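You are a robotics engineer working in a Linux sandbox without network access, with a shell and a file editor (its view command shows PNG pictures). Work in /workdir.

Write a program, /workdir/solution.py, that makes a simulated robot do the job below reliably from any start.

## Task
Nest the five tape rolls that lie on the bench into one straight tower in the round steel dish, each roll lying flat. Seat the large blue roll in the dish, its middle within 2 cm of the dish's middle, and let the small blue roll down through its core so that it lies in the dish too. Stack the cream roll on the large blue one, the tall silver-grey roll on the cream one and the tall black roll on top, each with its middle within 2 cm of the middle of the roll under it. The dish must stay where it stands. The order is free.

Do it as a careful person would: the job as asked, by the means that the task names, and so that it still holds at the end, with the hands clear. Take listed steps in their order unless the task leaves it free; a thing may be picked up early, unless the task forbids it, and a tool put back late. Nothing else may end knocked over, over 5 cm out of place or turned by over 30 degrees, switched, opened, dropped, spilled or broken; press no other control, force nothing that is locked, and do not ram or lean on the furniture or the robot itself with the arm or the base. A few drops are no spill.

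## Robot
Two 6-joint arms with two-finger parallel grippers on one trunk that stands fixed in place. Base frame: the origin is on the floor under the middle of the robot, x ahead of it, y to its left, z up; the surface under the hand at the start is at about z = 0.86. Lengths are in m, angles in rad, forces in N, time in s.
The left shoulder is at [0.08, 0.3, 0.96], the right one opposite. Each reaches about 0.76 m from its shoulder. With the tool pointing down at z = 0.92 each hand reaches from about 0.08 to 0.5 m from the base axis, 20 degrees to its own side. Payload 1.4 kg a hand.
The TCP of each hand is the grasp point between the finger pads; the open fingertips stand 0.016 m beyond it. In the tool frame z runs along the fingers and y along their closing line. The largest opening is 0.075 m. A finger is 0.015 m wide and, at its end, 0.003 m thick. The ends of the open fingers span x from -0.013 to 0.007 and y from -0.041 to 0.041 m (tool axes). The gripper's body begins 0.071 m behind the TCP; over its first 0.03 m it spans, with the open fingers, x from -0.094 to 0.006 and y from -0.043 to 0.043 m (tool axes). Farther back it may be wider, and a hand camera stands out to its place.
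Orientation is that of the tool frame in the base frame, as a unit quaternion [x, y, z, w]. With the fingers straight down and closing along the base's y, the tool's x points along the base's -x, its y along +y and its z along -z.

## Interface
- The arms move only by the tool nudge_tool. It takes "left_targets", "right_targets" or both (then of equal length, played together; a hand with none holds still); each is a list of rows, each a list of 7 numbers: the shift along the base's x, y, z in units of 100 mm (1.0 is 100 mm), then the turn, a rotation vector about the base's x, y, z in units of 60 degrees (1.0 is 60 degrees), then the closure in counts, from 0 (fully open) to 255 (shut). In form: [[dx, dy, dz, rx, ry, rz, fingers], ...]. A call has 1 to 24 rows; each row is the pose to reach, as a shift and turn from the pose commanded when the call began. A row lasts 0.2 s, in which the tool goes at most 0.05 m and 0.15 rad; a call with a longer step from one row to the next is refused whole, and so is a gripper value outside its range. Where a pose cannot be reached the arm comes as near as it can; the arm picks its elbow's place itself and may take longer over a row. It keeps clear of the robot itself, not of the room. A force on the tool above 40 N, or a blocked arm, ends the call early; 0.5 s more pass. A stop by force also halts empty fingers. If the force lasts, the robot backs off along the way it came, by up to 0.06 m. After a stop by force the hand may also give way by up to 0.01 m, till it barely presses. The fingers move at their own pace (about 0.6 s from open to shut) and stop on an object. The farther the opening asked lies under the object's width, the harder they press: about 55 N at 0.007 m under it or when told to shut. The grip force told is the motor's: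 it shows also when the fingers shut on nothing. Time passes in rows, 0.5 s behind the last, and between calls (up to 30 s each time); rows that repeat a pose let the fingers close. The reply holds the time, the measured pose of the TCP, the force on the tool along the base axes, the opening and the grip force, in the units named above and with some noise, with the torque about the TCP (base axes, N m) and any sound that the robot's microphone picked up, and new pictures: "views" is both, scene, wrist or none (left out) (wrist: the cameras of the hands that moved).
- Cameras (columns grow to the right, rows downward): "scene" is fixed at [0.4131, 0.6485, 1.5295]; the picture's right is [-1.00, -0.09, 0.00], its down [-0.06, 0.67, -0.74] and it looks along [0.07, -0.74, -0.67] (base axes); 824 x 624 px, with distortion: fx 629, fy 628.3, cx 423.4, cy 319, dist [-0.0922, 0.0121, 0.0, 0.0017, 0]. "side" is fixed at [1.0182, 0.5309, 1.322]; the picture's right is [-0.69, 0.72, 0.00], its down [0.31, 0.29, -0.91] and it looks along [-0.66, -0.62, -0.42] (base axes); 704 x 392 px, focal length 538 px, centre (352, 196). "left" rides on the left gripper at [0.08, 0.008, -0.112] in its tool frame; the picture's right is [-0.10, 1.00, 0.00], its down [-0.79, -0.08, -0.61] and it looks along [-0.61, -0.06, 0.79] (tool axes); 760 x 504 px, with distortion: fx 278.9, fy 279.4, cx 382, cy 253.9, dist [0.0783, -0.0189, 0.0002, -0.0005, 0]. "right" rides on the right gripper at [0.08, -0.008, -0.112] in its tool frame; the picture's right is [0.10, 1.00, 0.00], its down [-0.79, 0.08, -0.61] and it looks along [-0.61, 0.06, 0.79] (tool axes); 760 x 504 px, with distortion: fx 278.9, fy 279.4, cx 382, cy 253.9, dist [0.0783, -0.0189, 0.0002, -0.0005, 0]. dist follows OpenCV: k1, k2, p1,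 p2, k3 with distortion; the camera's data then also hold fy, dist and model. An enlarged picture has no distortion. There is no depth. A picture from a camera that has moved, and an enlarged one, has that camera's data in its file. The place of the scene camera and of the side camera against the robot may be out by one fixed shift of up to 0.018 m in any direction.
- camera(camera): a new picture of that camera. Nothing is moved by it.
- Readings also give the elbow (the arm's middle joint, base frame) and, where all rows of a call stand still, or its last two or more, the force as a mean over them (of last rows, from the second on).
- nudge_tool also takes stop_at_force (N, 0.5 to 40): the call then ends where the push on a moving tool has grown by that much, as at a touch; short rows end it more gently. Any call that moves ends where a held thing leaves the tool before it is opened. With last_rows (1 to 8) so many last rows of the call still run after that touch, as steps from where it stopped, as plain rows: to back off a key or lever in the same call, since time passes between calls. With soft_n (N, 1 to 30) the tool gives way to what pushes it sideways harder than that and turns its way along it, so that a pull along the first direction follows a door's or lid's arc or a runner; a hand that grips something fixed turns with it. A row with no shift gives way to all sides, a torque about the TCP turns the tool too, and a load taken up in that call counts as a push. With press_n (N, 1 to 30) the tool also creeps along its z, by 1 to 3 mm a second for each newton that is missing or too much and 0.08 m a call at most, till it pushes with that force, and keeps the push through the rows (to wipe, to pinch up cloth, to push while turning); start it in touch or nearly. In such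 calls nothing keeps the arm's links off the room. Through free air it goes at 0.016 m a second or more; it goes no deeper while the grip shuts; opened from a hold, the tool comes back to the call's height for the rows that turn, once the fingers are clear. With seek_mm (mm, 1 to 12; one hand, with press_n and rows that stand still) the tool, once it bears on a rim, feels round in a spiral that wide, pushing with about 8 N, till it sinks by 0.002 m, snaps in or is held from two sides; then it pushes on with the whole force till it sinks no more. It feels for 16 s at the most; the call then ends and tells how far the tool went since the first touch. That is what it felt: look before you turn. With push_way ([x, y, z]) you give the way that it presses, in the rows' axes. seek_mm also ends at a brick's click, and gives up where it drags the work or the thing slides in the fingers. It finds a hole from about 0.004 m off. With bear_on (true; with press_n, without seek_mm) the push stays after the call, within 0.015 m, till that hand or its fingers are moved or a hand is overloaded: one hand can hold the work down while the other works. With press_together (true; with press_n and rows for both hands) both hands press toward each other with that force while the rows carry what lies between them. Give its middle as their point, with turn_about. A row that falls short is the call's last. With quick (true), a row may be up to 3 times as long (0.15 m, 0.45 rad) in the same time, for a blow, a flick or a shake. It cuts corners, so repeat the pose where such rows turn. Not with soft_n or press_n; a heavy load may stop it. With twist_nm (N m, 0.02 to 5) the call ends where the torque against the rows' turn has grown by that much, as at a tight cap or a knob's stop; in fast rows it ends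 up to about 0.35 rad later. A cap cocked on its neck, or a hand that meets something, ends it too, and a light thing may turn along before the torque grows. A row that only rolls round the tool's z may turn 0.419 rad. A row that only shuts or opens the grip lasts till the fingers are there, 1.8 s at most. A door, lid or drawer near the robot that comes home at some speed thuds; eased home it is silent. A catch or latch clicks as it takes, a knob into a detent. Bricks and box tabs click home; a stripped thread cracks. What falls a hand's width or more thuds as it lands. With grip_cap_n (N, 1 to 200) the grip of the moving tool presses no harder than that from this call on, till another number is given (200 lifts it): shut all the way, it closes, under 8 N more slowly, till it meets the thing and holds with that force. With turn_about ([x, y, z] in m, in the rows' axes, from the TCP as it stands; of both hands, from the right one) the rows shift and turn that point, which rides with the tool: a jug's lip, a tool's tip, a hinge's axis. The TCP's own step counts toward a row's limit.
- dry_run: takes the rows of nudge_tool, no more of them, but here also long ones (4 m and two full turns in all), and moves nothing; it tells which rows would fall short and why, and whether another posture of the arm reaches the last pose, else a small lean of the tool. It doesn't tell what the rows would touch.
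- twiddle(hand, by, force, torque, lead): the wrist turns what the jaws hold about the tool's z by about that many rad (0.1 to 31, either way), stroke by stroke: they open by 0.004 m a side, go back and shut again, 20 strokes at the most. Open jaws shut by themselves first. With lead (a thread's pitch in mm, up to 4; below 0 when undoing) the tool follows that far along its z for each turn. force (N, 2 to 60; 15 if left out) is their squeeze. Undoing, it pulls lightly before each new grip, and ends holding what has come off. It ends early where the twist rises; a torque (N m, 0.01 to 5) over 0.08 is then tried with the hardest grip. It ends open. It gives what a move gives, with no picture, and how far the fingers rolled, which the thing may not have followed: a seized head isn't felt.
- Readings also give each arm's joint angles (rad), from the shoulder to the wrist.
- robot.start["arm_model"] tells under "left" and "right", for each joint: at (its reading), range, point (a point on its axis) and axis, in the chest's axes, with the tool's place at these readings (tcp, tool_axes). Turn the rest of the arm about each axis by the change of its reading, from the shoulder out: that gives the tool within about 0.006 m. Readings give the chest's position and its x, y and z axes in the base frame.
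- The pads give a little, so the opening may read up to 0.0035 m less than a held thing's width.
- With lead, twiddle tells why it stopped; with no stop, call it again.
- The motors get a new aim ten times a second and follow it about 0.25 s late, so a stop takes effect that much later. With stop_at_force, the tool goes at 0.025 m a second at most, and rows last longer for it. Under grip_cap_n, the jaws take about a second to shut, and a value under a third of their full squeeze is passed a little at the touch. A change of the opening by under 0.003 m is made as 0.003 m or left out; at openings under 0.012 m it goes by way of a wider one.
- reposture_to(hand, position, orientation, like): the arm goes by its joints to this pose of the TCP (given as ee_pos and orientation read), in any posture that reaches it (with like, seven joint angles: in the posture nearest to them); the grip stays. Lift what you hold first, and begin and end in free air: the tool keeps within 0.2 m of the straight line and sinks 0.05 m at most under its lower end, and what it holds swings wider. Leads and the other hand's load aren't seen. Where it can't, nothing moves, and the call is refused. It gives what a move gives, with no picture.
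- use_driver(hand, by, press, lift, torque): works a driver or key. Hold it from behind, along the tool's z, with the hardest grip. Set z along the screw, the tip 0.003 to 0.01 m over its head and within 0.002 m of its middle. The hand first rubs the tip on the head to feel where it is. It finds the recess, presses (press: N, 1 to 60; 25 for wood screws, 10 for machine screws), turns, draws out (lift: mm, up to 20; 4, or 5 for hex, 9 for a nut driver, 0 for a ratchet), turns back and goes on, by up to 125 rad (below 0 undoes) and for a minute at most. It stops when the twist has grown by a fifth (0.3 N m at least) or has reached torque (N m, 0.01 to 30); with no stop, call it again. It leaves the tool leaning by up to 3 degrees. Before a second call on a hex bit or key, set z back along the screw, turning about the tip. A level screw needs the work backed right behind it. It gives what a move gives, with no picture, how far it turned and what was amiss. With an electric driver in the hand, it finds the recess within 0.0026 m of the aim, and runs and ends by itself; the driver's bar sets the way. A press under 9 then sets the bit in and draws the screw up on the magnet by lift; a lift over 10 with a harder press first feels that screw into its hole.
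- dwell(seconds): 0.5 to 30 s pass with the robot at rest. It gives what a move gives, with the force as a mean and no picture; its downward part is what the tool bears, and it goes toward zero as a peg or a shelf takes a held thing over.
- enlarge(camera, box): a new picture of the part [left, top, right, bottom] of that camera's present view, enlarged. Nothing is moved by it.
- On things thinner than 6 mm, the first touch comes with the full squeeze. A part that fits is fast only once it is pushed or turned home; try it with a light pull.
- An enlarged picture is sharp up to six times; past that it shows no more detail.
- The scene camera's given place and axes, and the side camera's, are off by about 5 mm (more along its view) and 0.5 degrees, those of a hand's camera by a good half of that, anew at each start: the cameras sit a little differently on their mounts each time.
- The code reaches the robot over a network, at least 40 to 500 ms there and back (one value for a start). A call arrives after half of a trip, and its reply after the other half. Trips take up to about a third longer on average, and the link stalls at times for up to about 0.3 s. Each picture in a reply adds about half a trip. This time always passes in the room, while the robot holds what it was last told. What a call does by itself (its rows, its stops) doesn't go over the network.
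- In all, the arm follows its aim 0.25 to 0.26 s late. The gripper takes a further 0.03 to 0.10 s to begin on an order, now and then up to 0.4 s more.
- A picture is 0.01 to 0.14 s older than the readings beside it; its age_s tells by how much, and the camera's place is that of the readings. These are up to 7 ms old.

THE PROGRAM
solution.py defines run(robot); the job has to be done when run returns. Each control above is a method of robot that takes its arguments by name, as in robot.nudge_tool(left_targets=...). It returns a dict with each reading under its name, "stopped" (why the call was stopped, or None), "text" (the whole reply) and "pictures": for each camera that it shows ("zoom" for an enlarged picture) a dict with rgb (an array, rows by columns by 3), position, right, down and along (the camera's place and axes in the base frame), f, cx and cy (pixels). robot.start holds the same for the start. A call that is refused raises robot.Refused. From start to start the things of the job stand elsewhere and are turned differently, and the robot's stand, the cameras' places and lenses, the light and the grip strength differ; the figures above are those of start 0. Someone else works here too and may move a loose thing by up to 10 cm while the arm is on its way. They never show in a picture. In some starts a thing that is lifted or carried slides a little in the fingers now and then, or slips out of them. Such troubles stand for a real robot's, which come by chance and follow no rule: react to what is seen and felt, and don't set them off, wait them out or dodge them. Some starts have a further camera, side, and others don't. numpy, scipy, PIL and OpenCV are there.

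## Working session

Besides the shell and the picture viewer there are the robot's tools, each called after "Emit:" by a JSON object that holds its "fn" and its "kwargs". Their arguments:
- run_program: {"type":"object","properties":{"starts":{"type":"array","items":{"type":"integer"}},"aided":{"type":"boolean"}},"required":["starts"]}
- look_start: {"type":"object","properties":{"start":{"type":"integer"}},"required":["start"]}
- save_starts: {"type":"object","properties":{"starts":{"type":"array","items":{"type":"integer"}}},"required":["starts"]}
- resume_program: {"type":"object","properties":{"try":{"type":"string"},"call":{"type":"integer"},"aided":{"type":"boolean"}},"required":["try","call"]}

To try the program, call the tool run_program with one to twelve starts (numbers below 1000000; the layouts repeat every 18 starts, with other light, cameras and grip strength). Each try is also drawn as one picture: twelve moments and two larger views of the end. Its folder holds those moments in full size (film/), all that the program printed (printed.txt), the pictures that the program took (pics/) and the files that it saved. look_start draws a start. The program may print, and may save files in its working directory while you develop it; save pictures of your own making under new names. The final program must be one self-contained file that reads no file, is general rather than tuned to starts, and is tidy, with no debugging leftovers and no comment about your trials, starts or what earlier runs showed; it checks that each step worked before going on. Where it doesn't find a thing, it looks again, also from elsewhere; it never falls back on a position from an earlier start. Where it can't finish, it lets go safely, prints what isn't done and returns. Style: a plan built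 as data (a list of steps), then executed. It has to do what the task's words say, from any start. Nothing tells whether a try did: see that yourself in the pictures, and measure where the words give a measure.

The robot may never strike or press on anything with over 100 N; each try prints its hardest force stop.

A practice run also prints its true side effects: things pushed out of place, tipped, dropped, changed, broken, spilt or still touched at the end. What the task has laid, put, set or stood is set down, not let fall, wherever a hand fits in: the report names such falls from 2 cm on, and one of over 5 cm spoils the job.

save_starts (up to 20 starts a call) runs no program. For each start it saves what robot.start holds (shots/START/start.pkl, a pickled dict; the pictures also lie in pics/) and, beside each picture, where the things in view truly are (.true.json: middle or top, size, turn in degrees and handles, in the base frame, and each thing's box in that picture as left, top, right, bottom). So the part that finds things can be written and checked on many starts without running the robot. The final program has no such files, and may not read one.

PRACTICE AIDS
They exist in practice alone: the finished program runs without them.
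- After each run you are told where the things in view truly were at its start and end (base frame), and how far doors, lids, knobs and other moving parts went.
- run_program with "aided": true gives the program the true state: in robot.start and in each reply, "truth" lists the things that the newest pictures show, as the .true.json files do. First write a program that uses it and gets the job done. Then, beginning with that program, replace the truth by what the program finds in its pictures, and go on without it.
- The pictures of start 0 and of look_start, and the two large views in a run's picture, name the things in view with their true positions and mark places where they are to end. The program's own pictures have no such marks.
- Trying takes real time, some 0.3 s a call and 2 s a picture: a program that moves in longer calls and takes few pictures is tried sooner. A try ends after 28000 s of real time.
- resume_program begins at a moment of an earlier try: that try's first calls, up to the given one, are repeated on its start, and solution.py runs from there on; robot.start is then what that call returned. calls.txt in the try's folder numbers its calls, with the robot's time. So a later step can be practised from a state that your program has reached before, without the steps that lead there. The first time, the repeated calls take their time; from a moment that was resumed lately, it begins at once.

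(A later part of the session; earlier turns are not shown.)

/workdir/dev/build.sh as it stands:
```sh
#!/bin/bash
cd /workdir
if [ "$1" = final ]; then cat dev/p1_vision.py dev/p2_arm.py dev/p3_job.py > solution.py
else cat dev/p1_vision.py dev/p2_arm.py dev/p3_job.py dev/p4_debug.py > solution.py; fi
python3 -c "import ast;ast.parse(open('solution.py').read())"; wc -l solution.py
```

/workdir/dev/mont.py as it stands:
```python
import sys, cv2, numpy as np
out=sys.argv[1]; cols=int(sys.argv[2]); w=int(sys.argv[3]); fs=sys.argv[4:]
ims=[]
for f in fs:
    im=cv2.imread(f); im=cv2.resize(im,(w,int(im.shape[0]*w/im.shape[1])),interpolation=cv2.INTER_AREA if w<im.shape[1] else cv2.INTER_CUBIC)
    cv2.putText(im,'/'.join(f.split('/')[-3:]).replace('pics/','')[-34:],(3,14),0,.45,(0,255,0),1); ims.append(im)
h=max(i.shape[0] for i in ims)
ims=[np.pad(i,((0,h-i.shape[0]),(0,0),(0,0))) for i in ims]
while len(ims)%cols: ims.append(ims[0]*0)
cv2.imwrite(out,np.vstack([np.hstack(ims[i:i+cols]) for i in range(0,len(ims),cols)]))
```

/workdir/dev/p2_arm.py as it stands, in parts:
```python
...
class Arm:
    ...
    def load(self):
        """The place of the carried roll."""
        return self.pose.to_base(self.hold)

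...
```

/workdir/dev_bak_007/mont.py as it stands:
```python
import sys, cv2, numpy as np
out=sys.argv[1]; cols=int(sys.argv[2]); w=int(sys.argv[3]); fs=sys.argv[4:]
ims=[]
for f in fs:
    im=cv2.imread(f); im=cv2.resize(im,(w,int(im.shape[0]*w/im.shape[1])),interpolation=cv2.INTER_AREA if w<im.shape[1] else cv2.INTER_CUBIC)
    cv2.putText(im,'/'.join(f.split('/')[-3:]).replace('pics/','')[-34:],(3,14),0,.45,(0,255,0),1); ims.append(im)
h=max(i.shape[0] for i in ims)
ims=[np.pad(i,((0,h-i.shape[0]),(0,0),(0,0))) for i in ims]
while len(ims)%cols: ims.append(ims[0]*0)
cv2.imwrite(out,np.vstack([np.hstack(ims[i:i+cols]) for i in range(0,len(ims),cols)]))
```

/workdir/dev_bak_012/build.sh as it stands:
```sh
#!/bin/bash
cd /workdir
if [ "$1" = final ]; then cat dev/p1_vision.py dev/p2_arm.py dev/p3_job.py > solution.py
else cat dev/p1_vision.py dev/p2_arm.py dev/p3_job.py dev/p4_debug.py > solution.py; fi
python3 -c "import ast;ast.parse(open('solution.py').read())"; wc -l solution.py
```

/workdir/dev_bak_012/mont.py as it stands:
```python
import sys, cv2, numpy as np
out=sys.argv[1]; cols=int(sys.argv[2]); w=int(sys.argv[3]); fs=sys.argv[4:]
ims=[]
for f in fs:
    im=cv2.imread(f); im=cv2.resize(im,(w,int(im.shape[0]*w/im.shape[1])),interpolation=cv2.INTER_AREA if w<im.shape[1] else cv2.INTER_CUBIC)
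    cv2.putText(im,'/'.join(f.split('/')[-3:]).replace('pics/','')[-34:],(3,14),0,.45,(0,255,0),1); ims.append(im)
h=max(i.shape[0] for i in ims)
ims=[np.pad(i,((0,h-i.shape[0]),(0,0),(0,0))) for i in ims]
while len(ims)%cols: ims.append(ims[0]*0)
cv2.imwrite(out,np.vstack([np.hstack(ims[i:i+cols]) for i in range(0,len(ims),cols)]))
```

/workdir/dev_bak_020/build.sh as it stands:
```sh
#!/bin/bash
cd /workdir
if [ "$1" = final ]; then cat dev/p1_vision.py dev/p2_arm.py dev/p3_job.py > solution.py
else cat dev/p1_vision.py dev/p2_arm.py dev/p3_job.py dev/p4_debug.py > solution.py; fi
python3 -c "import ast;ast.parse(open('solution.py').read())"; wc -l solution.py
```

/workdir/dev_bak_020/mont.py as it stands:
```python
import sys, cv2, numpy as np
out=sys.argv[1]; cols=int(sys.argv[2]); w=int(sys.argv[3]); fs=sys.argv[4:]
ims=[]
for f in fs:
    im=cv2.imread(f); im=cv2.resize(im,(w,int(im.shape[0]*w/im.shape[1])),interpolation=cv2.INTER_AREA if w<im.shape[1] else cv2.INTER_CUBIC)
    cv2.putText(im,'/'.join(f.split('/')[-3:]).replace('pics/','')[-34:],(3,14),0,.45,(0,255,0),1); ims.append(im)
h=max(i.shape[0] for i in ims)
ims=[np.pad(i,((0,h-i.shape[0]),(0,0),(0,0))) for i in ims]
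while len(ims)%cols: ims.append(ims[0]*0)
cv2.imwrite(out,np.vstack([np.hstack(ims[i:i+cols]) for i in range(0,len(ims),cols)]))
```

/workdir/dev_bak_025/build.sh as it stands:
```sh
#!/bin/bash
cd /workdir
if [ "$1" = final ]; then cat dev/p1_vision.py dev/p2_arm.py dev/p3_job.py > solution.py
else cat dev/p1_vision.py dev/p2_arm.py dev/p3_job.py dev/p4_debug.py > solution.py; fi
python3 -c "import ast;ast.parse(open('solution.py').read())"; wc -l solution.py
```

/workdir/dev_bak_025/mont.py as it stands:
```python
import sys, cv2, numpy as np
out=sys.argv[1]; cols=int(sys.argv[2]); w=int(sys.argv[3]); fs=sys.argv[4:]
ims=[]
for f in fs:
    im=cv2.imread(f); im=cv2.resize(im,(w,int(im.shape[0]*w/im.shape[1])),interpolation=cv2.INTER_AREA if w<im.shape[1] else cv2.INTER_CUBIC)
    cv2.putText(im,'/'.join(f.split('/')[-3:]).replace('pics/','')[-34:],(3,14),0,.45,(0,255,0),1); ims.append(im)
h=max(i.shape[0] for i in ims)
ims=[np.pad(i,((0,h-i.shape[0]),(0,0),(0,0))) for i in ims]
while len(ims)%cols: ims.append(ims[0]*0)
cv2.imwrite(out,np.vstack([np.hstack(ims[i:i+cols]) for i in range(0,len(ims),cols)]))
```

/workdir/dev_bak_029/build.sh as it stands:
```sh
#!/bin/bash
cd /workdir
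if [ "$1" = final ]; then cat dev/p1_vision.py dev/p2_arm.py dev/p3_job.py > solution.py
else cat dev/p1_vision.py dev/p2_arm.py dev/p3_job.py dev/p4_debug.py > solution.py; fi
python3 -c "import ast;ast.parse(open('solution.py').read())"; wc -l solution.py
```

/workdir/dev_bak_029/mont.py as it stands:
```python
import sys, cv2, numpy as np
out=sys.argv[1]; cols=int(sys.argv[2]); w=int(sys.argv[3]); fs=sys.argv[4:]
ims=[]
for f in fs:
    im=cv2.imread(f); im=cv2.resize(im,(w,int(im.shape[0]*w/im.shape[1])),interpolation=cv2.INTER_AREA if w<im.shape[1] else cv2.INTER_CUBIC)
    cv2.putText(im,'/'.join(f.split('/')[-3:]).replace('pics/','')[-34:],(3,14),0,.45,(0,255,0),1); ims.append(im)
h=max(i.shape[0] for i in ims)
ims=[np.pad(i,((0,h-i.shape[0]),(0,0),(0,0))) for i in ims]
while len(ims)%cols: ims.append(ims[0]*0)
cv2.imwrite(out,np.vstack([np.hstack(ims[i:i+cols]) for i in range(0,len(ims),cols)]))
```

```bash
cd /workdir && cmp solution.py final_v3.py.txt && echo same && ls runs/034_start88 runs/034_start88/film && awk '{print $2}' runs/034_start88/calls.txt | sort | uniq -c | sort -rn | head -5; head -c 1500 runs/034_start88/calls.txt; ls runs/034_start88/pics | grep png | tr '\n' ' ' | cut -c1-4500
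```

```text
same
runs/034_start88:
calls.txt
film
film.png
pics
printed.txt
solution.py

runs/034_start88/film:
00_0s.png
01_43s.png
02_94s.png
03_135s.png
04_203s.png
05_304s.png
06_443s.png
07_548s.png
08_619s.png
09_716s.png
10_840s.png
11_930s.png
      1 98.6
      1 96.7
      1 94.2
      1 929.5
      1 925.9
1 2.5 s nudge_tool
2 5.6 s nudge_tool
3 8.2 s nudge_tool
4 11.4 s nudge_tool
5 11.6 s camera
6 16.2 s enlarge
7 17.0 s enlarge
8 17.8 s enlarge
9 18.6 s enlarge
10 19.3 s camera
11 22.1 s enlarge
12 25.2 s nudge_tool
13 25.4 s camera
14 26.3 s camera
15 27.1 s enlarge
16 29.9 s nudge_tool
17 35.1 s nudge_tool
18 37.0 s nudge_tool
19 39.5 s nudge_tool
20 43.0 s nudge_tool
21 45.0 s nudge_tool
22 48.0 s nudge_tool
23 50.4 s nudge_tool
24 52.3 s nudge_tool
25 54.7 s nudge_tool
26 56.8 s nudge_tool
27 59.8 s nudge_tool
28 64.1 s nudge_tool
29 66.1 s nudge_tool
30 69.8 s nudge_tool
31 72.1 s nudge_tool
32 74.4 s nudge_tool
33 76.5 s nudge_tool
34 78.8 s nudge_tool
35 81.0 s nudge_tool
36 82.9 s nudge_tool
37 84.7 s nudge_tool
38 86.5 s nudge_tool
39 88.6 s nudge_tool
40 90.5 s nudge_tool
41 92.1 s nudge_tool
42 94.2 s nudge_tool
43 96.7 s nudge_tool
44 98.6 s nudge_tool
45 101.6 s nudge_tool
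46 107.2 s nudge_tool
47 108.2 s nudge_tool
48 108.4 s camera
49 109.0 s enlarge
50 109.6 s enlarge
51 110.3 s enlarge
52 111.0 s enlarge
53 111.7 s enlarge
54 112.5 s enlarge
55 116.8 s enlarge
56 120.4 s enlarge
57 121.1 s camera
58 121.6 s enlarge
59 122.1 s enlarge
60 125.5 s nudge_tool
61 130.0 s nudge_tool
62 131.9 s nudge_tool
63 134.7 s nudge_tool
64 136.8 s nudge_tool
65 139.3 s nudge_tool
66 141.3 s nudge_tool
67 143.8 s nudge_tool
68 145.9 s nudge_tool
69 148.9 s nudge_tool
70 152.8 s nudge_tool
71 154.8 s nudge_tool
72 158.7 s nudge_tool
73 161.1 s nudge_tool
74 163.3 s nudge_tool
000_left.png 000_right.png 000_scene.png 000_side.png 007_scene.png 008_zoom.png 009_zoom.png 011_zoom.png 012_zoom.png 013_side.png 014_zoom.png 017_scene.png 018_side.png 019_zoom.png 023_right.png 027_right.png 028_right.png 029_right.png 031_right.png 033_right.png 038_right.png 039_right.png 041_right.png 042_right.png 043_right.png 045_right.png 046_right.png 047_right.png 049_right.png 050_right.png 058_right.png 064_scene.png 065_zoom.png 066_zoom.png 067_zoom.png 068_zoom.png 069_zoom.png 070_zoom.png 071_zoom.png 073_zoom.png 074_side.png 075_zoom.png 076_zoom.png 080_right.png 081_right.png 083_right.png 084_right.png 085_right.png 088_right.png 092_right.png 093_right.png 094_right.png 096_right.png 097_right.png 098_right.png 099_right.png 107_right.png 111_scene.png 112_zoom.png 113_zoom.png 114_zoom.png 115_zoom.png 116_zoom.png 117_zoom.png 118_zoom.png 119_side.png 121_zoom.png 122_zoom.png 124_left.png 128_left.png 129_left.png 130_left.png 132_left.png 136_left.png 137_left.png 139_left.png 140_left.png 141_left.png 142_left.png 147_left.png 150_scene.png 151_zoom.png 152_zoom.png 153_zoom.png 154_zoom.png 155_zoom.png 156_zoom.png 157_zoom.png 158_zoom.png 159_zoom.png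 160_zoom.png 162_zoom.png 163_zoom.png 164_zoom.png 165_zoom.png 166_side.png 168_zoom.png 169_zoom.png 170_zoom.png 172_scene.png 173_zoom.png 177_right.png 178_right.png 180_right.png 181_right.png 183_right.png 186_right.png 187_right.png 189_right.png 190_right.png 191_right.png 195_right.png 200_scene.png 201_zoom.png 202_zoom.png 203_zoom.png 204_zoom.png 205_zoom.png 206_zoom.png 207_zoom.png 208_zoom.png 209_zoom.png 210_zoom.png 211_zoom.png 212_zoom.png 214_side.png 215_zoom.png 216_zoom.png 217_zoom.png 219_scene.png 220_zoom.png 224_right.png 225_right.png 226_right.png 229_right.png 232_right.png 233_right.png 234_right.png 235_right.png 236_right.png 237_right.png 242_right.png 246_scene.png 247_zoom.png 248_zoom.png 249_zoom.png 250_zoom.png 251_zoom.png 252_zoom.png 253_zoom.png 254_zoom.png 255_zoom.png 256_zoom.png 257_zoom.png 259_side.png 260_zoom.png 261_zoom.png 262_zoom.png 264_scene.png 265_zoom.png 269_right.png 270_right.png 271_right.png 273_right.png 277_right.png 278_right.png 279_right.png 280_right.png 281_right.png 282_right.png 286_right.png 291_scene.png 292_zoom.png 293_zoom.png 294_zoom.png 295_zoom.png 296_zoom.png 297_zoom.png 298_zoom.png 299_zoom.png 300_zoom.png 301_zoom.png 302_zoom.png 303_zoom.png 304_zoom.png 305_side.png 306_zoom.png 307_zoom.png 308_zoom.png 311_scene.png 312_zoom.png 316_right.png 317_right.png 318_right.png 320_right.png 323_right.png 325_right.png 326_right.png 327_right.png 328_right.png 332_right.png 336_scene.png 337_zoom.png 338_zoom.png 339_zoom.png 340_zoom.png 341_zoom.png 342_zoom.png 343_zoom.png 344_zoom.png 345_zoom.png 346_zoom.png 347_zoom.png 348_zoom.png 349_side.png 350_zoom.png 351_zoom.png 352_zoom.png 354_scene.png 355_zoom.png 359_right.png 360_right.png 361_right.png 363_right.png 366_right.png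 367_right.png 368_right.png 370_right.png 371_right.png 372_right.png 376_right.png 380_scene.png 381_zoom.png 382_zoom.png 383_zoom.png 384_zoom.png 385_zoom.png 386_zoom.png 387_zoom.png 388_zoom.png 389_zoom.png 390_zoom.png 391_zoom.png 392_zoom.png 393_side.png 394_zoom.png 395_zoom.png 396_zoom.png 398_scene.png 399_zoom.png 403_left.png 404_left.png 405_left.png 406_left.png 407_left.png 409_left.png 413_left.png 414_left.png 416_left.png 417_left.png 418_left.png 419_left.png 423_left.png 426_scene.png 427_zoom.png 428_zoom.png 429_zoom.png 430_zoom.png 431_side.png 432_zoom.png 435_right.png 436_right.png 437_right.png 438_right.png 439_right.png 441_right.png 444_right.png 445_right.png 447_right.png 448_right.png 449_right.png 450_right.png 454_right.png 458_scene.png 459_zoom.png 460_zoom.png 461_zoom.png 462_side.png 463_zoom.png 464_zoom.png 466_scene.png 467_zoom.png 
```

View /workdir/runs/034_start88/film.png

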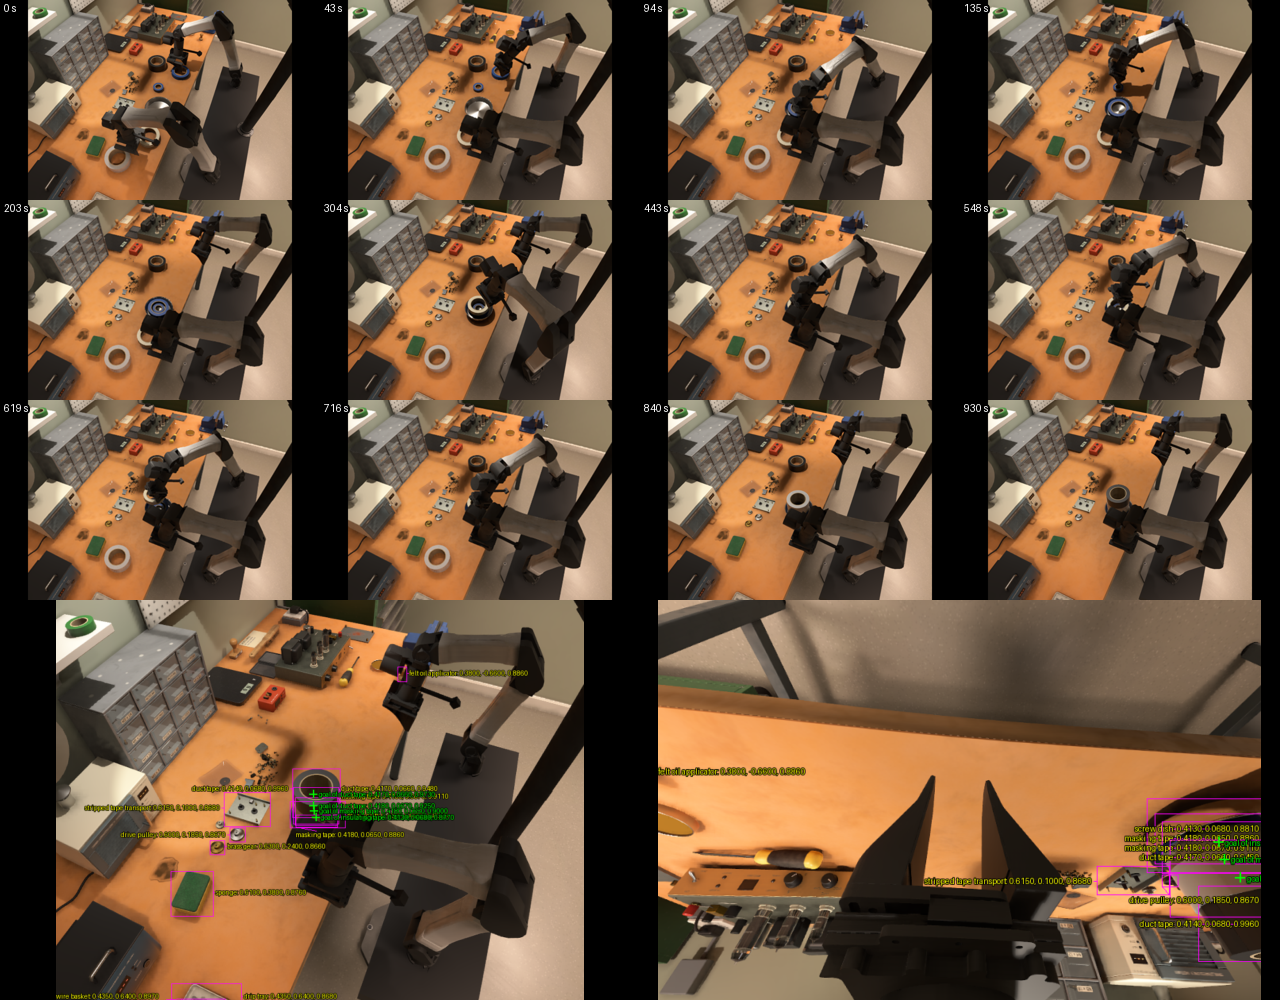

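```bash
cd /workdir && dev/build.sh && echo "ROUNDS = 14" >> solution.py
```

```text
1310 solution.py
```

Emit:
{"fn": "run_program", "kwargs": {"starts": [88,81], "aided": true}}

```text
start 88: the program ran to its end; ended at 648 s after 298 calls; force stops 0; side effects: none; picture: runs/035_start88/film.png
truly, at the start (base frame, m): masking tape middle [0.403, -0.253, 0.872], turned 57.0 degrees; screw dish middle [0.413, 0.069, 0.881], turned -17.0 degrees; insulating tape middle [0.483, -0.085, 0.869], turned -2.0 degrees; masking tape middle [0.4, 0.229, 0.872], turned -90.0 degrees; duct tape middle [0.478, 0.393, 0.884], turned -61.0 degrees; duct tape middle [0.568, -0.261, 0.884], turned -39.0 degrees; sponge middle [0.61, 0.38, 0.876]; brass gear middle [0.63, 0.24, 0.866], turned -90.0 degrees; nylon pinion middle [0.66, 0.175, 0.866], turned -90.0 degrees; 3 x 10 mm flange screw middle [0.635, -0.123, 0.863], turned 41.0 degrees; stripped tape transport middle [0.615, 0.1, 0.868], turned -87.0 degrees; 3 x 8 mm tapping screw middle [0.644, -0.13, 0.862], turned -37.0 degrees; push rivet middle [0.624, -0.094, 0.863], turned -37.0 degrees; 3 x 8 mm tapping screw middle [0.617, -0.084, 0.862], turned 15.0 degrees; 2.5 x 4 mm tapping screw middle [0.624, -0.09, 0.863], turned -90.0 degrees; 3 x 8 mm flange screw middle [0.624, -0.082, 0.863], turned 158.0 degrees
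truly, at the end (base frame, m): masking tape middle [0.411, 0.072, 0.886], turned 99.0 degrees; screw dish middle [0.413, 0.069, 0.881], turned -17.0 degrees; masking tape middle [0.415, 0.074, 0.911], turned -55.0 degrees; duct tape middle [0.416, 0.068, 0.948], turned -112.0 degrees; duct tape middle [0.413, 0.068, 0.996], turned 24.0 degrees; drive pulley middle [0.6, 0.185, 0.867], turned -90.0 degrees; sponge middle [0.61, 0.38, 0.876]; brass gear middle [0.63, 0.24, 0.866], turned -90.0 degrees; felt oil applicator middle [0.38, -0.66, 0.886], turned -90.0 degrees; wire basket middle [0.435, 0.64, 0.897], turned -90.0 degrees; drip tray middle [0.435, 0.64, 0.868], turned -90.0 degrees; stripped tape transport middle [0.615, 0.1, 0.868], turned -87.0 degrees; nylon pinion middle [0.66, 0.175, 0.866], turned -90.0 degrees; 3 x 8 mm tapping screw middle [0.617, -0.084, 0.862], turned 15.0 degrees; push rivet middle [0.624, -0.094, 0.863], turned -37.0 degrees; 2.5 x 4 mm tapping screw middle [0.624, -0.09, 0.863], turned -90.0 degrees
truly, parts that move: input selector turns from -55 (shut) to 55 (open) degrees: -55 at the start, -55 to -55 on the way, -55 at the end; bath start key slides from 0 (shut) to 2 (open) mm: -0 at the start, -0 to -0 on the way, -0 at the end; bath lid turns from 0 (shut) to 100 (open) degrees: -0 at the start, -0 to -0 on the way, -0 at the end; bath timer turns from -45 (shut) to 45 (open) degrees: 0 at the start, 0 to 0 on the way, 0 at the end
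The tower stands in the dish.

start 81: the program ran to its end; ended at 353 s after 163 calls; force stops 0; side effects: none; picture: runs/035_start81/film.png
truly, at the start (base frame, m): masking tape middle [0.395, -0.149, 0.872], turned 174.0 degrees; screw dish middle [0.495, 0.034, 0.881], turned 86.0 degrees; insulating tape middle [0.546, -0.22, 0.869], turned 146.0 degrees; masking tape middle [0.473, 0.23, 0.872], turned -89.0 degrees; duct tape middle [0.48, 0.38, 0.884], turned 127.0 degrees; duct tape middle [0.597, -0.354, 0.884], turned 59.0 degrees; 3 x 10 mm flange screw middle [0.685, -0.123, 0.863], turned 41.0 degrees; push rivet middle [0.674, -0.094, 0.863], turned -37.0 degrees; 3 x 8 mm tapping screw middle [0.667, -0.084, 0.862], turned 15.0 degrees; 2.5 x 4 mm tapping screw middle [0.681, -0.099, 0.863], turned -90.0 degrees; input selector middle [0.675, -0.52, 0.891], turned to -55.0 degrees (shut -55.0, open 55.0); 3 x 8 mm flange screw middle [0.674, -0.082, 0.863], turned 158.0 degrees; 3 x 8 mm tapping screw middle [0.652, -0.055, 0.862], turned -12.0 degrees; thin panel nut middle [0.689, -0.098, 0.861], turned -72.0 degrees; felt oil applicator middle [0.43, -0.66, 0.886], turned -90.0 degrees; 3 x 4 mm tapping screw middle [0.672, -0.071, 0.863], turned -90.0 degrees
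truly, at the end (base frame, m): masking tape middle [0.494, 0.036, 0.886], turned -168.0 degrees; screw dish middle [0.495, 0.034, 0.881], turned 86.0 degrees; insulating tape middle [0.499, 0.032, 0.883], turned -167.0 degrees; masking tape middle [0.497, 0.034, 0.911], turned -105.0 degrees; duct tape middle [0.498, 0.033, 0.948], turned 105.0 degrees; duct tape middle [0.497, 0.035, 0.996], turned 108.0 degrees; felt oil applicator middle [0.43, -0.66, 0.886], turned -90.0 degrees; wire basket middle [0.485, 0.64, 0.897], turned -90.0 degrees; drip tray middle [0.485, 0.64, 0.868], turned -90.0 degrees; drive pulley middle [0.65, 0.185, 0.867], turned -90.0 degrees; sponge middle [0.66, 0.38, 0.876]
truly, parts that move: input selector turns from -55 (shut) to 55 (open) degrees: -55 at the start, -55 to -55 on the way, -55 at the end; joint cross turns from -40 (shut) to 40 (open) degrees: -30.9 at the start, -30.9 to -30.9 on the way, -30.9 at the end; bath start key slides from 0 (shut) to 2 (open) mm: -0 at the start, -0 to -0 on the way, -0 at the end; bath timer turns from -45 (shut) to 45 (open) degrees: 0 at the start, 0 to 0 on the way, 0 at the end; bath lid turns from 0 (shut) to 100 (open) degrees: -0 at the start, -0 to -0 on the way, -0 at the end; test key slides from 0 (shut) to 2 (open) mm: -0 at the start, -0 to -0 on the way, -0 at the end; outer nylon roller turns from 0 (shut) to 360 (open) degrees: 0 at the start, 0 to 0 on the way, 0 at the end
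The tower stands in the dish.
```

```bash
cd /workdir && cp final_v3.py.txt solution.py && grep -n -- "-> {\|-> [lr]\|TROUBLE\|bias" runs/035_start88/log.txt | cut -c1-220; echo; awk '/ SURVEY/{n++} n==4' runs/035_start88/log.txt | grep -v "  move" | cut -c1-150 | head -48
```

```text
16:17    -> {'large': '[385 -240 885]', 'small': '[464 -75 879]', 'silve': '[460 394 908]', 'cream': '[393 227 885]', 'black': '[547 -245 908]', 'dish': '[405 68 902]'}
18:17    -> right pitch 30 hold [-3 -46 3] effort [14] to [405 68 898]
24:19    -> bias [9 10 7] twist [-2.2  1.5  1. ]
84:58    -> {'dish': '[394 76 902]', 'black': '[547 -245 908]', 'silve': '[460 394 908]', 'large': '[397 74 898]', 'small': '[464 -75 879]', 'cream': '[382 238 885]'}
86:58    -> right pitch 30 hold [-2 -23 7] effort [21] to [397 74 892]
151:98    -> {'dish': '[394 76 902]', 'silve': '[460 394 908]', 'black': '[547 -245 908]', 'large': '[393 77 898]', 'small': '[398 75 892]', 'cream': '[382 238 885]'}
153:98    -> left pitch 30 hold [-3 46 3] effort [11] to [393 77 923]
159:100    -> bias [15 -18 8] twist [ 2.2  3.4 -1. ]
228:144    -> {'silve': '[460 394 908]', 'black': '[547 -245 908]', 'cream': '[406 67 923]', 'small': '[398 75 892]', 'large': '[393 77 898]', 'dish': '[394 76 902]'}
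230:144    -> left pitch 30 hold [-3 46 3] effort [13] to [393 77 923]
300:188    -> {'silve': '[460 394 908]', 'black': '[547 -245 908]', 'cream': '[407 68 923]', 'small': '[398 75 892]', 'large': '[393 77 898]', 'dish': '[394 76 902]'}
302:188    -> left pitch 30 hold [-3 46 3] effort [13] to [393 77 923]
369:228    -> {'silve': '[460 394 908]', 'black': '[547 -245 908]', 'dish': '[394 76 902]', 'cream': '[392 75 923]', 'small': '[398 75 892]', 'large': '[393 77 898]'}
371:228    -> left pitch 30 hold [-6 -46 -4] effort [0] to [392 75 971]
426:262    -> {'silve': '[399 73 971]', 'small': '[398 75 892]', 'cream': '[392 75 923]', 'large': '[393 77 898]', 'black': '[547 -245 908]', 'dish': '[394 76 902]'}
428:262    -> right pitch 35 hold [-5 -46 -4] effort [2] to [399 73 1019]
486:298    -> {'black': '[397 74 1019]', 'small': '[398 75 892]', 'silve': '[399 73 971]', 'cream': '[392 75 923]', 'large': '[393 77 898]', 'dish': '[394 76 902]'}

122 SURVEY
124   fit#75 dish* e0.54 c0.8 m0.1 NO d [-1 0 1] ax [-0.  0.] err [-20 7 1] T[413 69 902] t0
124   fit#76 dish* e0.65 c1.0 m0.5 NO d [-5 -1 -1] ax [-0. -0.] err [-25 6 -1] T[413 69 902] t0
125   fit#77 dish* e0.57 c0.9 m0.2 NO d [6 -1 -3] ax [ 0. -0.] err [-18 4 -3] T[413 69 902] t0
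126   fit#78 cream e0.57 c0.6 m0.8 NO d [-0 4 -0] ax [-0.5  0.8] err [-18 7 -1] T[413 72 924] t0
127   fit#79 silve e0.96 c1.0 m9.3 OK d [3 -2 -9] ax [ 1.  -0.7] err [-15 -1 -9] T[478 393 908] t0
128   fit#80 black e0.92 c1.0 m7.7 OK d [9 -18 -18] ax [ 0.9 -0.5] err [-13 -2 -18] T[568 -261 908] t0
129   fit#81 large e0.00 c0.0 m-0.0 NO d [0 0 0] ax [0. 0.] err [-18 5 -0] T[411 72 898] t0
130   fit#82 small e0.00 c0.0 m-0.0 NO d [0 0 0] ax [0. 0.] err [-18 5 -0] T[416 70 892] t0
130   fit#83 cream e0.56 c0.7 m0.7 NO d [-4 11 6] ax [-3.  -0.2] err [-21 13 8] T[413 72 924] t0
131   fit#84 cream e0.56 c0.6 m0.7 NO d [0 -0 -0] ax [-1.5  1.5] err [-21 13 7] T[413 72 924] t0
131   fit#85 large e0.64 c1.0 m0.6 NO d [11 -24 11] ax [ 25.9 -46.6] err [-10 -19 12] T[413 72 924] t0
132   fit#86 large e0.55 c1.0 m0.4 NO d [1 1 -4] ax [ 25.6 -47.8] err [-9 -18 9] T[413 72 924] t0
132   fit#87 small e0.65 c1.0 m1.1 NO d [56 -37 -29] ax [ 44.3 -31.3] err [38 -31 -2] T[416 70 892] t0
133   fit#88 small e0.66 c1.0 m1.1 NO d [-1 3 5] ax [ 44.8 -31.2] err [37 -29 2] T[416 70 892] t0
133   fit#89 cream e0.56 c0.7 m0.7 NO d [-5 15 14] ax [-3.5  1.2] err [-24 19 15] T[413 72 924] t0
134   fit#90 cream e0.56 c0.6 m0.7 NO d [2 -4 -5] ax [-1.8  1.6] err [-22 14 10] T[413 72 924] t0
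134   fit#91 large e0.58 c1.0 m0.6 NO d [23 2 -1] ax [ 46.1 -34. ] err [4 6 0] T[413 72 924] t0
135   fit#92 large e0.58 c1.0 m0.7 NO d [3 -2 -1] ax [ 45.  -35.4] err [7 4 -1] T[413 72 924] t0
135   fit#93 small e0.64 c1.0 m1.1 NO d [52 -24 -10] ax [ 44.8 -32.2] err [30 -18 17] T[416 70 892] t0
136   fit#94 small e0.66 c1.0 m1.1 NO d [-2 3 6] ax [ 44.8 -32.1] err [29 -15 22] T[416 70 892] t0
138   fit#95 dish* e0.90 c1.0 m0.3 NO d [6 -1 3] ax [ 0. -0.] err [-13 6 3] T[413 69 902] t0
138   fit#96 dish* e0.87 c1.0 m0.7 OK d [27 -79 0] ax [ 0. -0.] err [8 -72 0] T[413 69 902] t0
139   fit#97 dish* e0.75 c0.9 m0.6 NO d [13 15 -21] ax [-0.  0.] err [21 -58 -21] T[413 69 902] t0
140   fit#98 cream e0.90 c1.0 m3.1 OK d [5 6 5] ax [ 0.2 -0.2] err [-13 9 4] T[413 72 924] t0
143   fit#99 dish* e0.94 c0.8 m1.5 OK d [4 -8 -12] ax [ 0. -0.] err [-15 -1 -12] T[413 69 902] t0
144    -> {'silve': '[460 394 908]', 'black': '[547 -245 908]', 'cream': '[406 67 923]', 'small': '[398 75 892]', 'large': '[393 77 898]', 'dish': '[3
144 ROUTE cream 
144    -> left pitch 30 hold [-3 46 3] effort [13] to [393 77 923]
144 PICK left cream 
147   fit#100 cream e0.89 c1.0 m7.7 OK d [-8 8 -1] ax [-0.6 -1.3] err [-15 2 -1] T[413 72 924] t0
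148   fit#101 cream e0.87 c0.9 m6.7 OK d [-0 -0 -0] ax [-0.1 -0.1] err [-15 0 -1] T[413 72 924] t0
149   fit#102 cream e0.84 c0.7 m4.3 OK d [-0 -0 0] ax [0.  0.1] err [-16 0 -0] T[413 72 924] t0
151   fit#103 cream e0.89 c0.8 m5.3 OK d [2 0 -0] ax [ 1.8 -1.7] err [-16 -0 -1] T[410 76 948] t2 hold [-3 47 1] [30.  -0.2]
151 PUT left cream
154   fit#104 cream e0.88 c0.8 m4.8 OK d [1 -0 -0] ax [-1.4  0.3] err [-15 5 -2] T[441 117 977] t2 hold [-4 48 1] [29.9 -0.2]
154   fit#105 large* e0.88 c1.0 m4.9 OK d [1 -0 1] ax [0.1 1.4] err [-17 5 1] T[411 72 898] t0
154 LET_DOWN left  -0.5907 
155   fit#106 cream e0.87 c0.7 m4.7 OK d [0 0 -0] ax [ 0.1 -0.6] err [-18 0 -2] T[412 81 966] t1 hold [-4 48 1] [30.  -0.3]
156   fit#107 cream e0.87 c0.7 m4.8 OK d [0 -0 1] ax [-0.2  0.1] err [-18 -0 -1] T[412 76 955] t1 hold [-4 48 1] [30.  -0.2]
157   fit#108 cream e0.88 c0.7 m4.9 OK d [-1 0 -0] ax [0.1 0. ] err [-18 -0 -2] T[411 76 944] t1 hold [-4 48 0] [30.  -0.3]
158   fit#109 cream e0.90 c0.7 m5.1 OK d [0 -0 -0] ax [-0.   0.2] err [-19 1 -1] T[412 75 930] t1 hold [-4 47 1] [29.9 -0.2]
159   fit#110 cream e0.84 c0.7 m4.4 OK d [-0 0 0] ax [-0.3  0.3] err [-18 0 -2] T[412 75 924] t1 hold [-4 48 1] [30.1 -0.2]
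159 RELEASE left 
161 TRUE drop1>1 t1>1 n1 slid2
164 CAME_ALONG left  cream
164   fit#111 cream e0.00 c0.0 m-0.0 NO d [0 0 0] ax [ 0.4 -0.5] err [-19 1 22] T[414 74 924] t0
164    -> stays
```

```bash
cd /workdir && ls runs/034_start81/pics | grep png | tr '\n' ' ' | cut -c1-1700; echo; python3 - <<'E'
import json,glob,numpy as np
np.set_printoptions(precision=1,suppress=True)
for f in sorted(glob.glob('runs/034_start81/pics/*_right.json'))[14:52]:
    d=json.load(open(f)); a=np.array(d['along'])
    print(f[-14:-5],np.array(d['position'])*1000,'pitch %.0f head %.0f'%(np.degrees(np.arccos(-a[2]))-37.8,np.degrees(np.arctan2(a[1],a[0]))))
E
```

```text
000_left.png 000_right.png 000_scene.png 000_side.png 006_scene.png 007_zoom.png 009_zoom.png 010_zoom.png 011_zoom.png 012_zoom.png 013_zoom.png 016_left.png 020_left.png 021_left.png 022_left.png 024_left.png 025_left.png 028_left.png 032_left.png 033_left.png 035_left.png 036_left.png 037_left.png 039_left.png 040_left.png 041_left.png 049_left.png 054_scene.png 055_zoom.png 056_zoom.png 057_zoom.png 058_zoom.png 059_zoom.png 060_zoom.png 063_right.png 067_right.png 068_right.png 069_right.png 071_right.png 072_right.png 078_scene.png 079_zoom.png 080_zoom.png 081_zoom.png 082_zoom.png 083_zoom.png 084_zoom.png 088_right.png 089_right.png 090_right.png 091_right.png 093_right.png 098_scene.png 099_zoom.png 100_zoom.png 101_zoom.png 102_zoom.png 103_zoom.png 104_zoom.png 108_right.png 109_right.png 110_right.png 111_right.png 112_right.png 114_right.png 119_scene.png 120_zoom.png 121_zoom.png 122_zoom.png 123_zoom.png 124_zoom.png 125_zoom.png 129_right.png 130_right.png 131_right.png 132_right.png 133_right.png 136_right.png 139_right.png 140_right.png 142_right.png 143_right.png 144_right.png 145_right.png 146_right.png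 147_right.png 154_right.png 159_scene.png 160_zoom.png 161_zoom.png 162_zoom.png 163_zoom.png 164_zoom.png 165_zoom.png 168_left.png 169_left.png 171_left.png 172_left.png 174_left.png 179_left.png 180_left.png 181_left.png 182_left.png 183_left.png 184_left.png 189_left.png 192_scene.png 193_zoom.png 194_zoom.png 195_zoom.png 196_zoom.png 199_left.png 200_left.png 201_left.png 204_left.png 207_left.png 208_left.png 209_left.png 210_left.png 212_left.png 216_left.png 219_scene.png 220_zoom.png 221_zoom.png 222_zoom.png 225_right.png 226_right.png 227_r

110_right [ 431.2 -220.9  968.6] pitch 29 head 11
111_right [ 435.9 -220.6  943.6] pitch 31 head 11
112_right [ 436.6 -220.4  942.4] pitch 31 head 11
114_right [ 436.9 -220.3  943.2] pitch 30 head 11
129_right [ 401.9 -218.3  980.9] pitch 39 head 12
130_right [ 427.5 -218.   945.3] pitch 40 head 11
131_right [ 430.4 -221.5  943.8] pitch 40 head 11
132_right [ 426.1 -223.2  917.4] pitch 40 head 11
133_right [ 424.9 -223.1  913.5] pitch 39 head 11
136_right [ 423.7 -223.1  942.4] pitch 37 head 11
139_right [ 412.8  -78.  1007.2] pitch 39 head 39
140_right [381.  -38.5 999.3] pitch 39 head 40
142_right [378.4 -36.5 985.9] pitch 38 head 40
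143_right [378.4 -35.6 971.3] pitch 38 head 40
144_right [378.7 -34.7 959.5] pitch 39 head 39
145_right [378.  -34.9 946.7] pitch 39 head 39
146_right [378.3 -35.8 934.2] pitch 38 head 39
147_right [379.5 -34.9 930.6] pitch 39 head 39
154_right [381.2 -39.1 956.4] pitch 37 head 39
225_right [ 449.4 -294.8  990.7] pitch 45 head -2
226_right [ 475.1 -297.8  958.6] pitch 44 head -3
227_right [ 477.5 -302.8  927.2] pitch 45 head -4
228_right [ 475.4 -301.8  921.8] pitch 45 head -4
231_right [ 465.3 -302.6  939.2] pitch 40 head -3
234_right [ 397.5  -72.2 1083.1] pitch 45 head 39
235_right [ 370.1  -14.5 1083.8] pitch 45 head 40
236_right [ 368.3  -13.  1063.9] pitch 43 head 40
237_right [ 365.5  -15.5 1048.5] pitch 44 head 39
238_right [ 366.9  -13.5 1035.9] pitch 45 head 39
239_right [ 366.7  -14.8 1035.5] pitch 45 head 39
241_right [ 366.5  -15.2 1035.4] pitch 45 head 39
245_right [ 369.3  -13.6 1075. ] pitch 48 head 39
```

```bash
cd /workdir && python3 - <<'E'
import json,glob,numpy as np
np.set_printoptions(precision=1,suppress=True)
for f in sorted(glob.glob('runs/034_start81/pics/*_right.json'))[1:19]:
    d=json.load(open(f)); a=np.array(d['along'])
    print(f[-14:-5],np.array(d['position'])*1000,'pitch %.0f head %.0f'%(np.degrees(np.arccos(-a[2]))-37.8,np.degrees(np.arctan2(a[1],a[0]))))
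E
P=runs/034_start81/pics; python3 dev/mont.py /tmp/m.png 3 520 $P/069_right.png $P/071_right.png $P/072_right.png $P/090_right.png $P/093_right.png $P/114_right.png; awk '/PICK right small/{f=1} /PUT right small/{f=0} f' runs/035_start81/log.txt | cut -c1-170
```

```text
063_right [ 345.1  -96.8 1037.6] pitch 26 head 40
067_right [ 398.8 -216.6  984.1] pitch 34 head 13
068_right [ 415.6 -222.8  959.1] pitch 34 head 11
069_right [ 425.  -221.4  933.2] pitch 36 head 11
071_right [ 426.6 -221.6  930.9] pitch 37 head 11
072_right [ 425.1 -221.6  930.9] pitch 36 head 11
088_right [ 408.8 -265.1  994.3] pitch 34 head 12
089_right [ 429.9 -263.7  958.9] pitch 35 head 12
090_right [ 432.8 -266.1  931.2] pitch 36 head 12
091_right [ 434.5 -266.   928.7] pitch 36 head 12
093_right [ 434.8 -265.7  929.8] pitch 36 head 11
108_right [ 410.  -216.4 1002.8] pitch 29 head 12
109_right [ 429.8 -217.5  969.4] pitch 29 head 12
110_right [ 431.2 -220.9  968.6] pitch 29 head 11
111_right [ 435.9 -220.6  943.6] pitch 31 head 11
112_right [ 436.6 -220.4  942.4] pitch 31 head 11
114_right [ 436.9 -220.3  943.2] pitch 30 head 11
129_right [ 401.9 -218.3  980.9] pitch 39 head 12
47 PICK right small 
48   move r 5 ask [0 0 0] got [-1 0 -0] z967 F1 gap 34.8/140  
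49   move r 20 ask [289 104 -20] got [287 103 -19] z948 F5 gap 34.8/140  
50   move r 6 ask [0 0 0] got [0 0 0] z948 F5 gap 34.8/140  
50   fit#28 small e0.86 c1.0 m6.6 OK d [-0 -1 -3] ax [1.  0.3] err [16 2 -3] T[546 -220 878] t0
51   move r 7 ask [16 3 -40] got [17 4 -35] z914 F1 gap 34.8/140  
51   fit#29 small e0.87 c1.0 m6.4 OK d [-0 -0 0] ax [ 0.  -0.1] err [17 2 1] T[546 -220 878] t0
52   move r 6 ask [-1 -1 -33] got [-1 0 -34] z880 F2 gap 34.8/140  
52   fit#30 small e0.86 c0.9 m4.2 OK d [-0 0 0] ax [ 0.2 -0. ] err [17 2 1] T[546 -220 878] t0
53   move r 5 ask [0 0 0] got [0 -0 0] z880 F2 gap 15.1/255  
54   move r 7 ask [0 0 40] got [-4 -1 22] z902 F3 gap 15.1/255  
54   fit#31 small e0.89 c0.8 m3.9 OK d [4 2 0] ax [1.2 0.7] err [17 2 1] T[546 -219 900] t2 hold [-6 -22 7] [29.6 -0. ]
```

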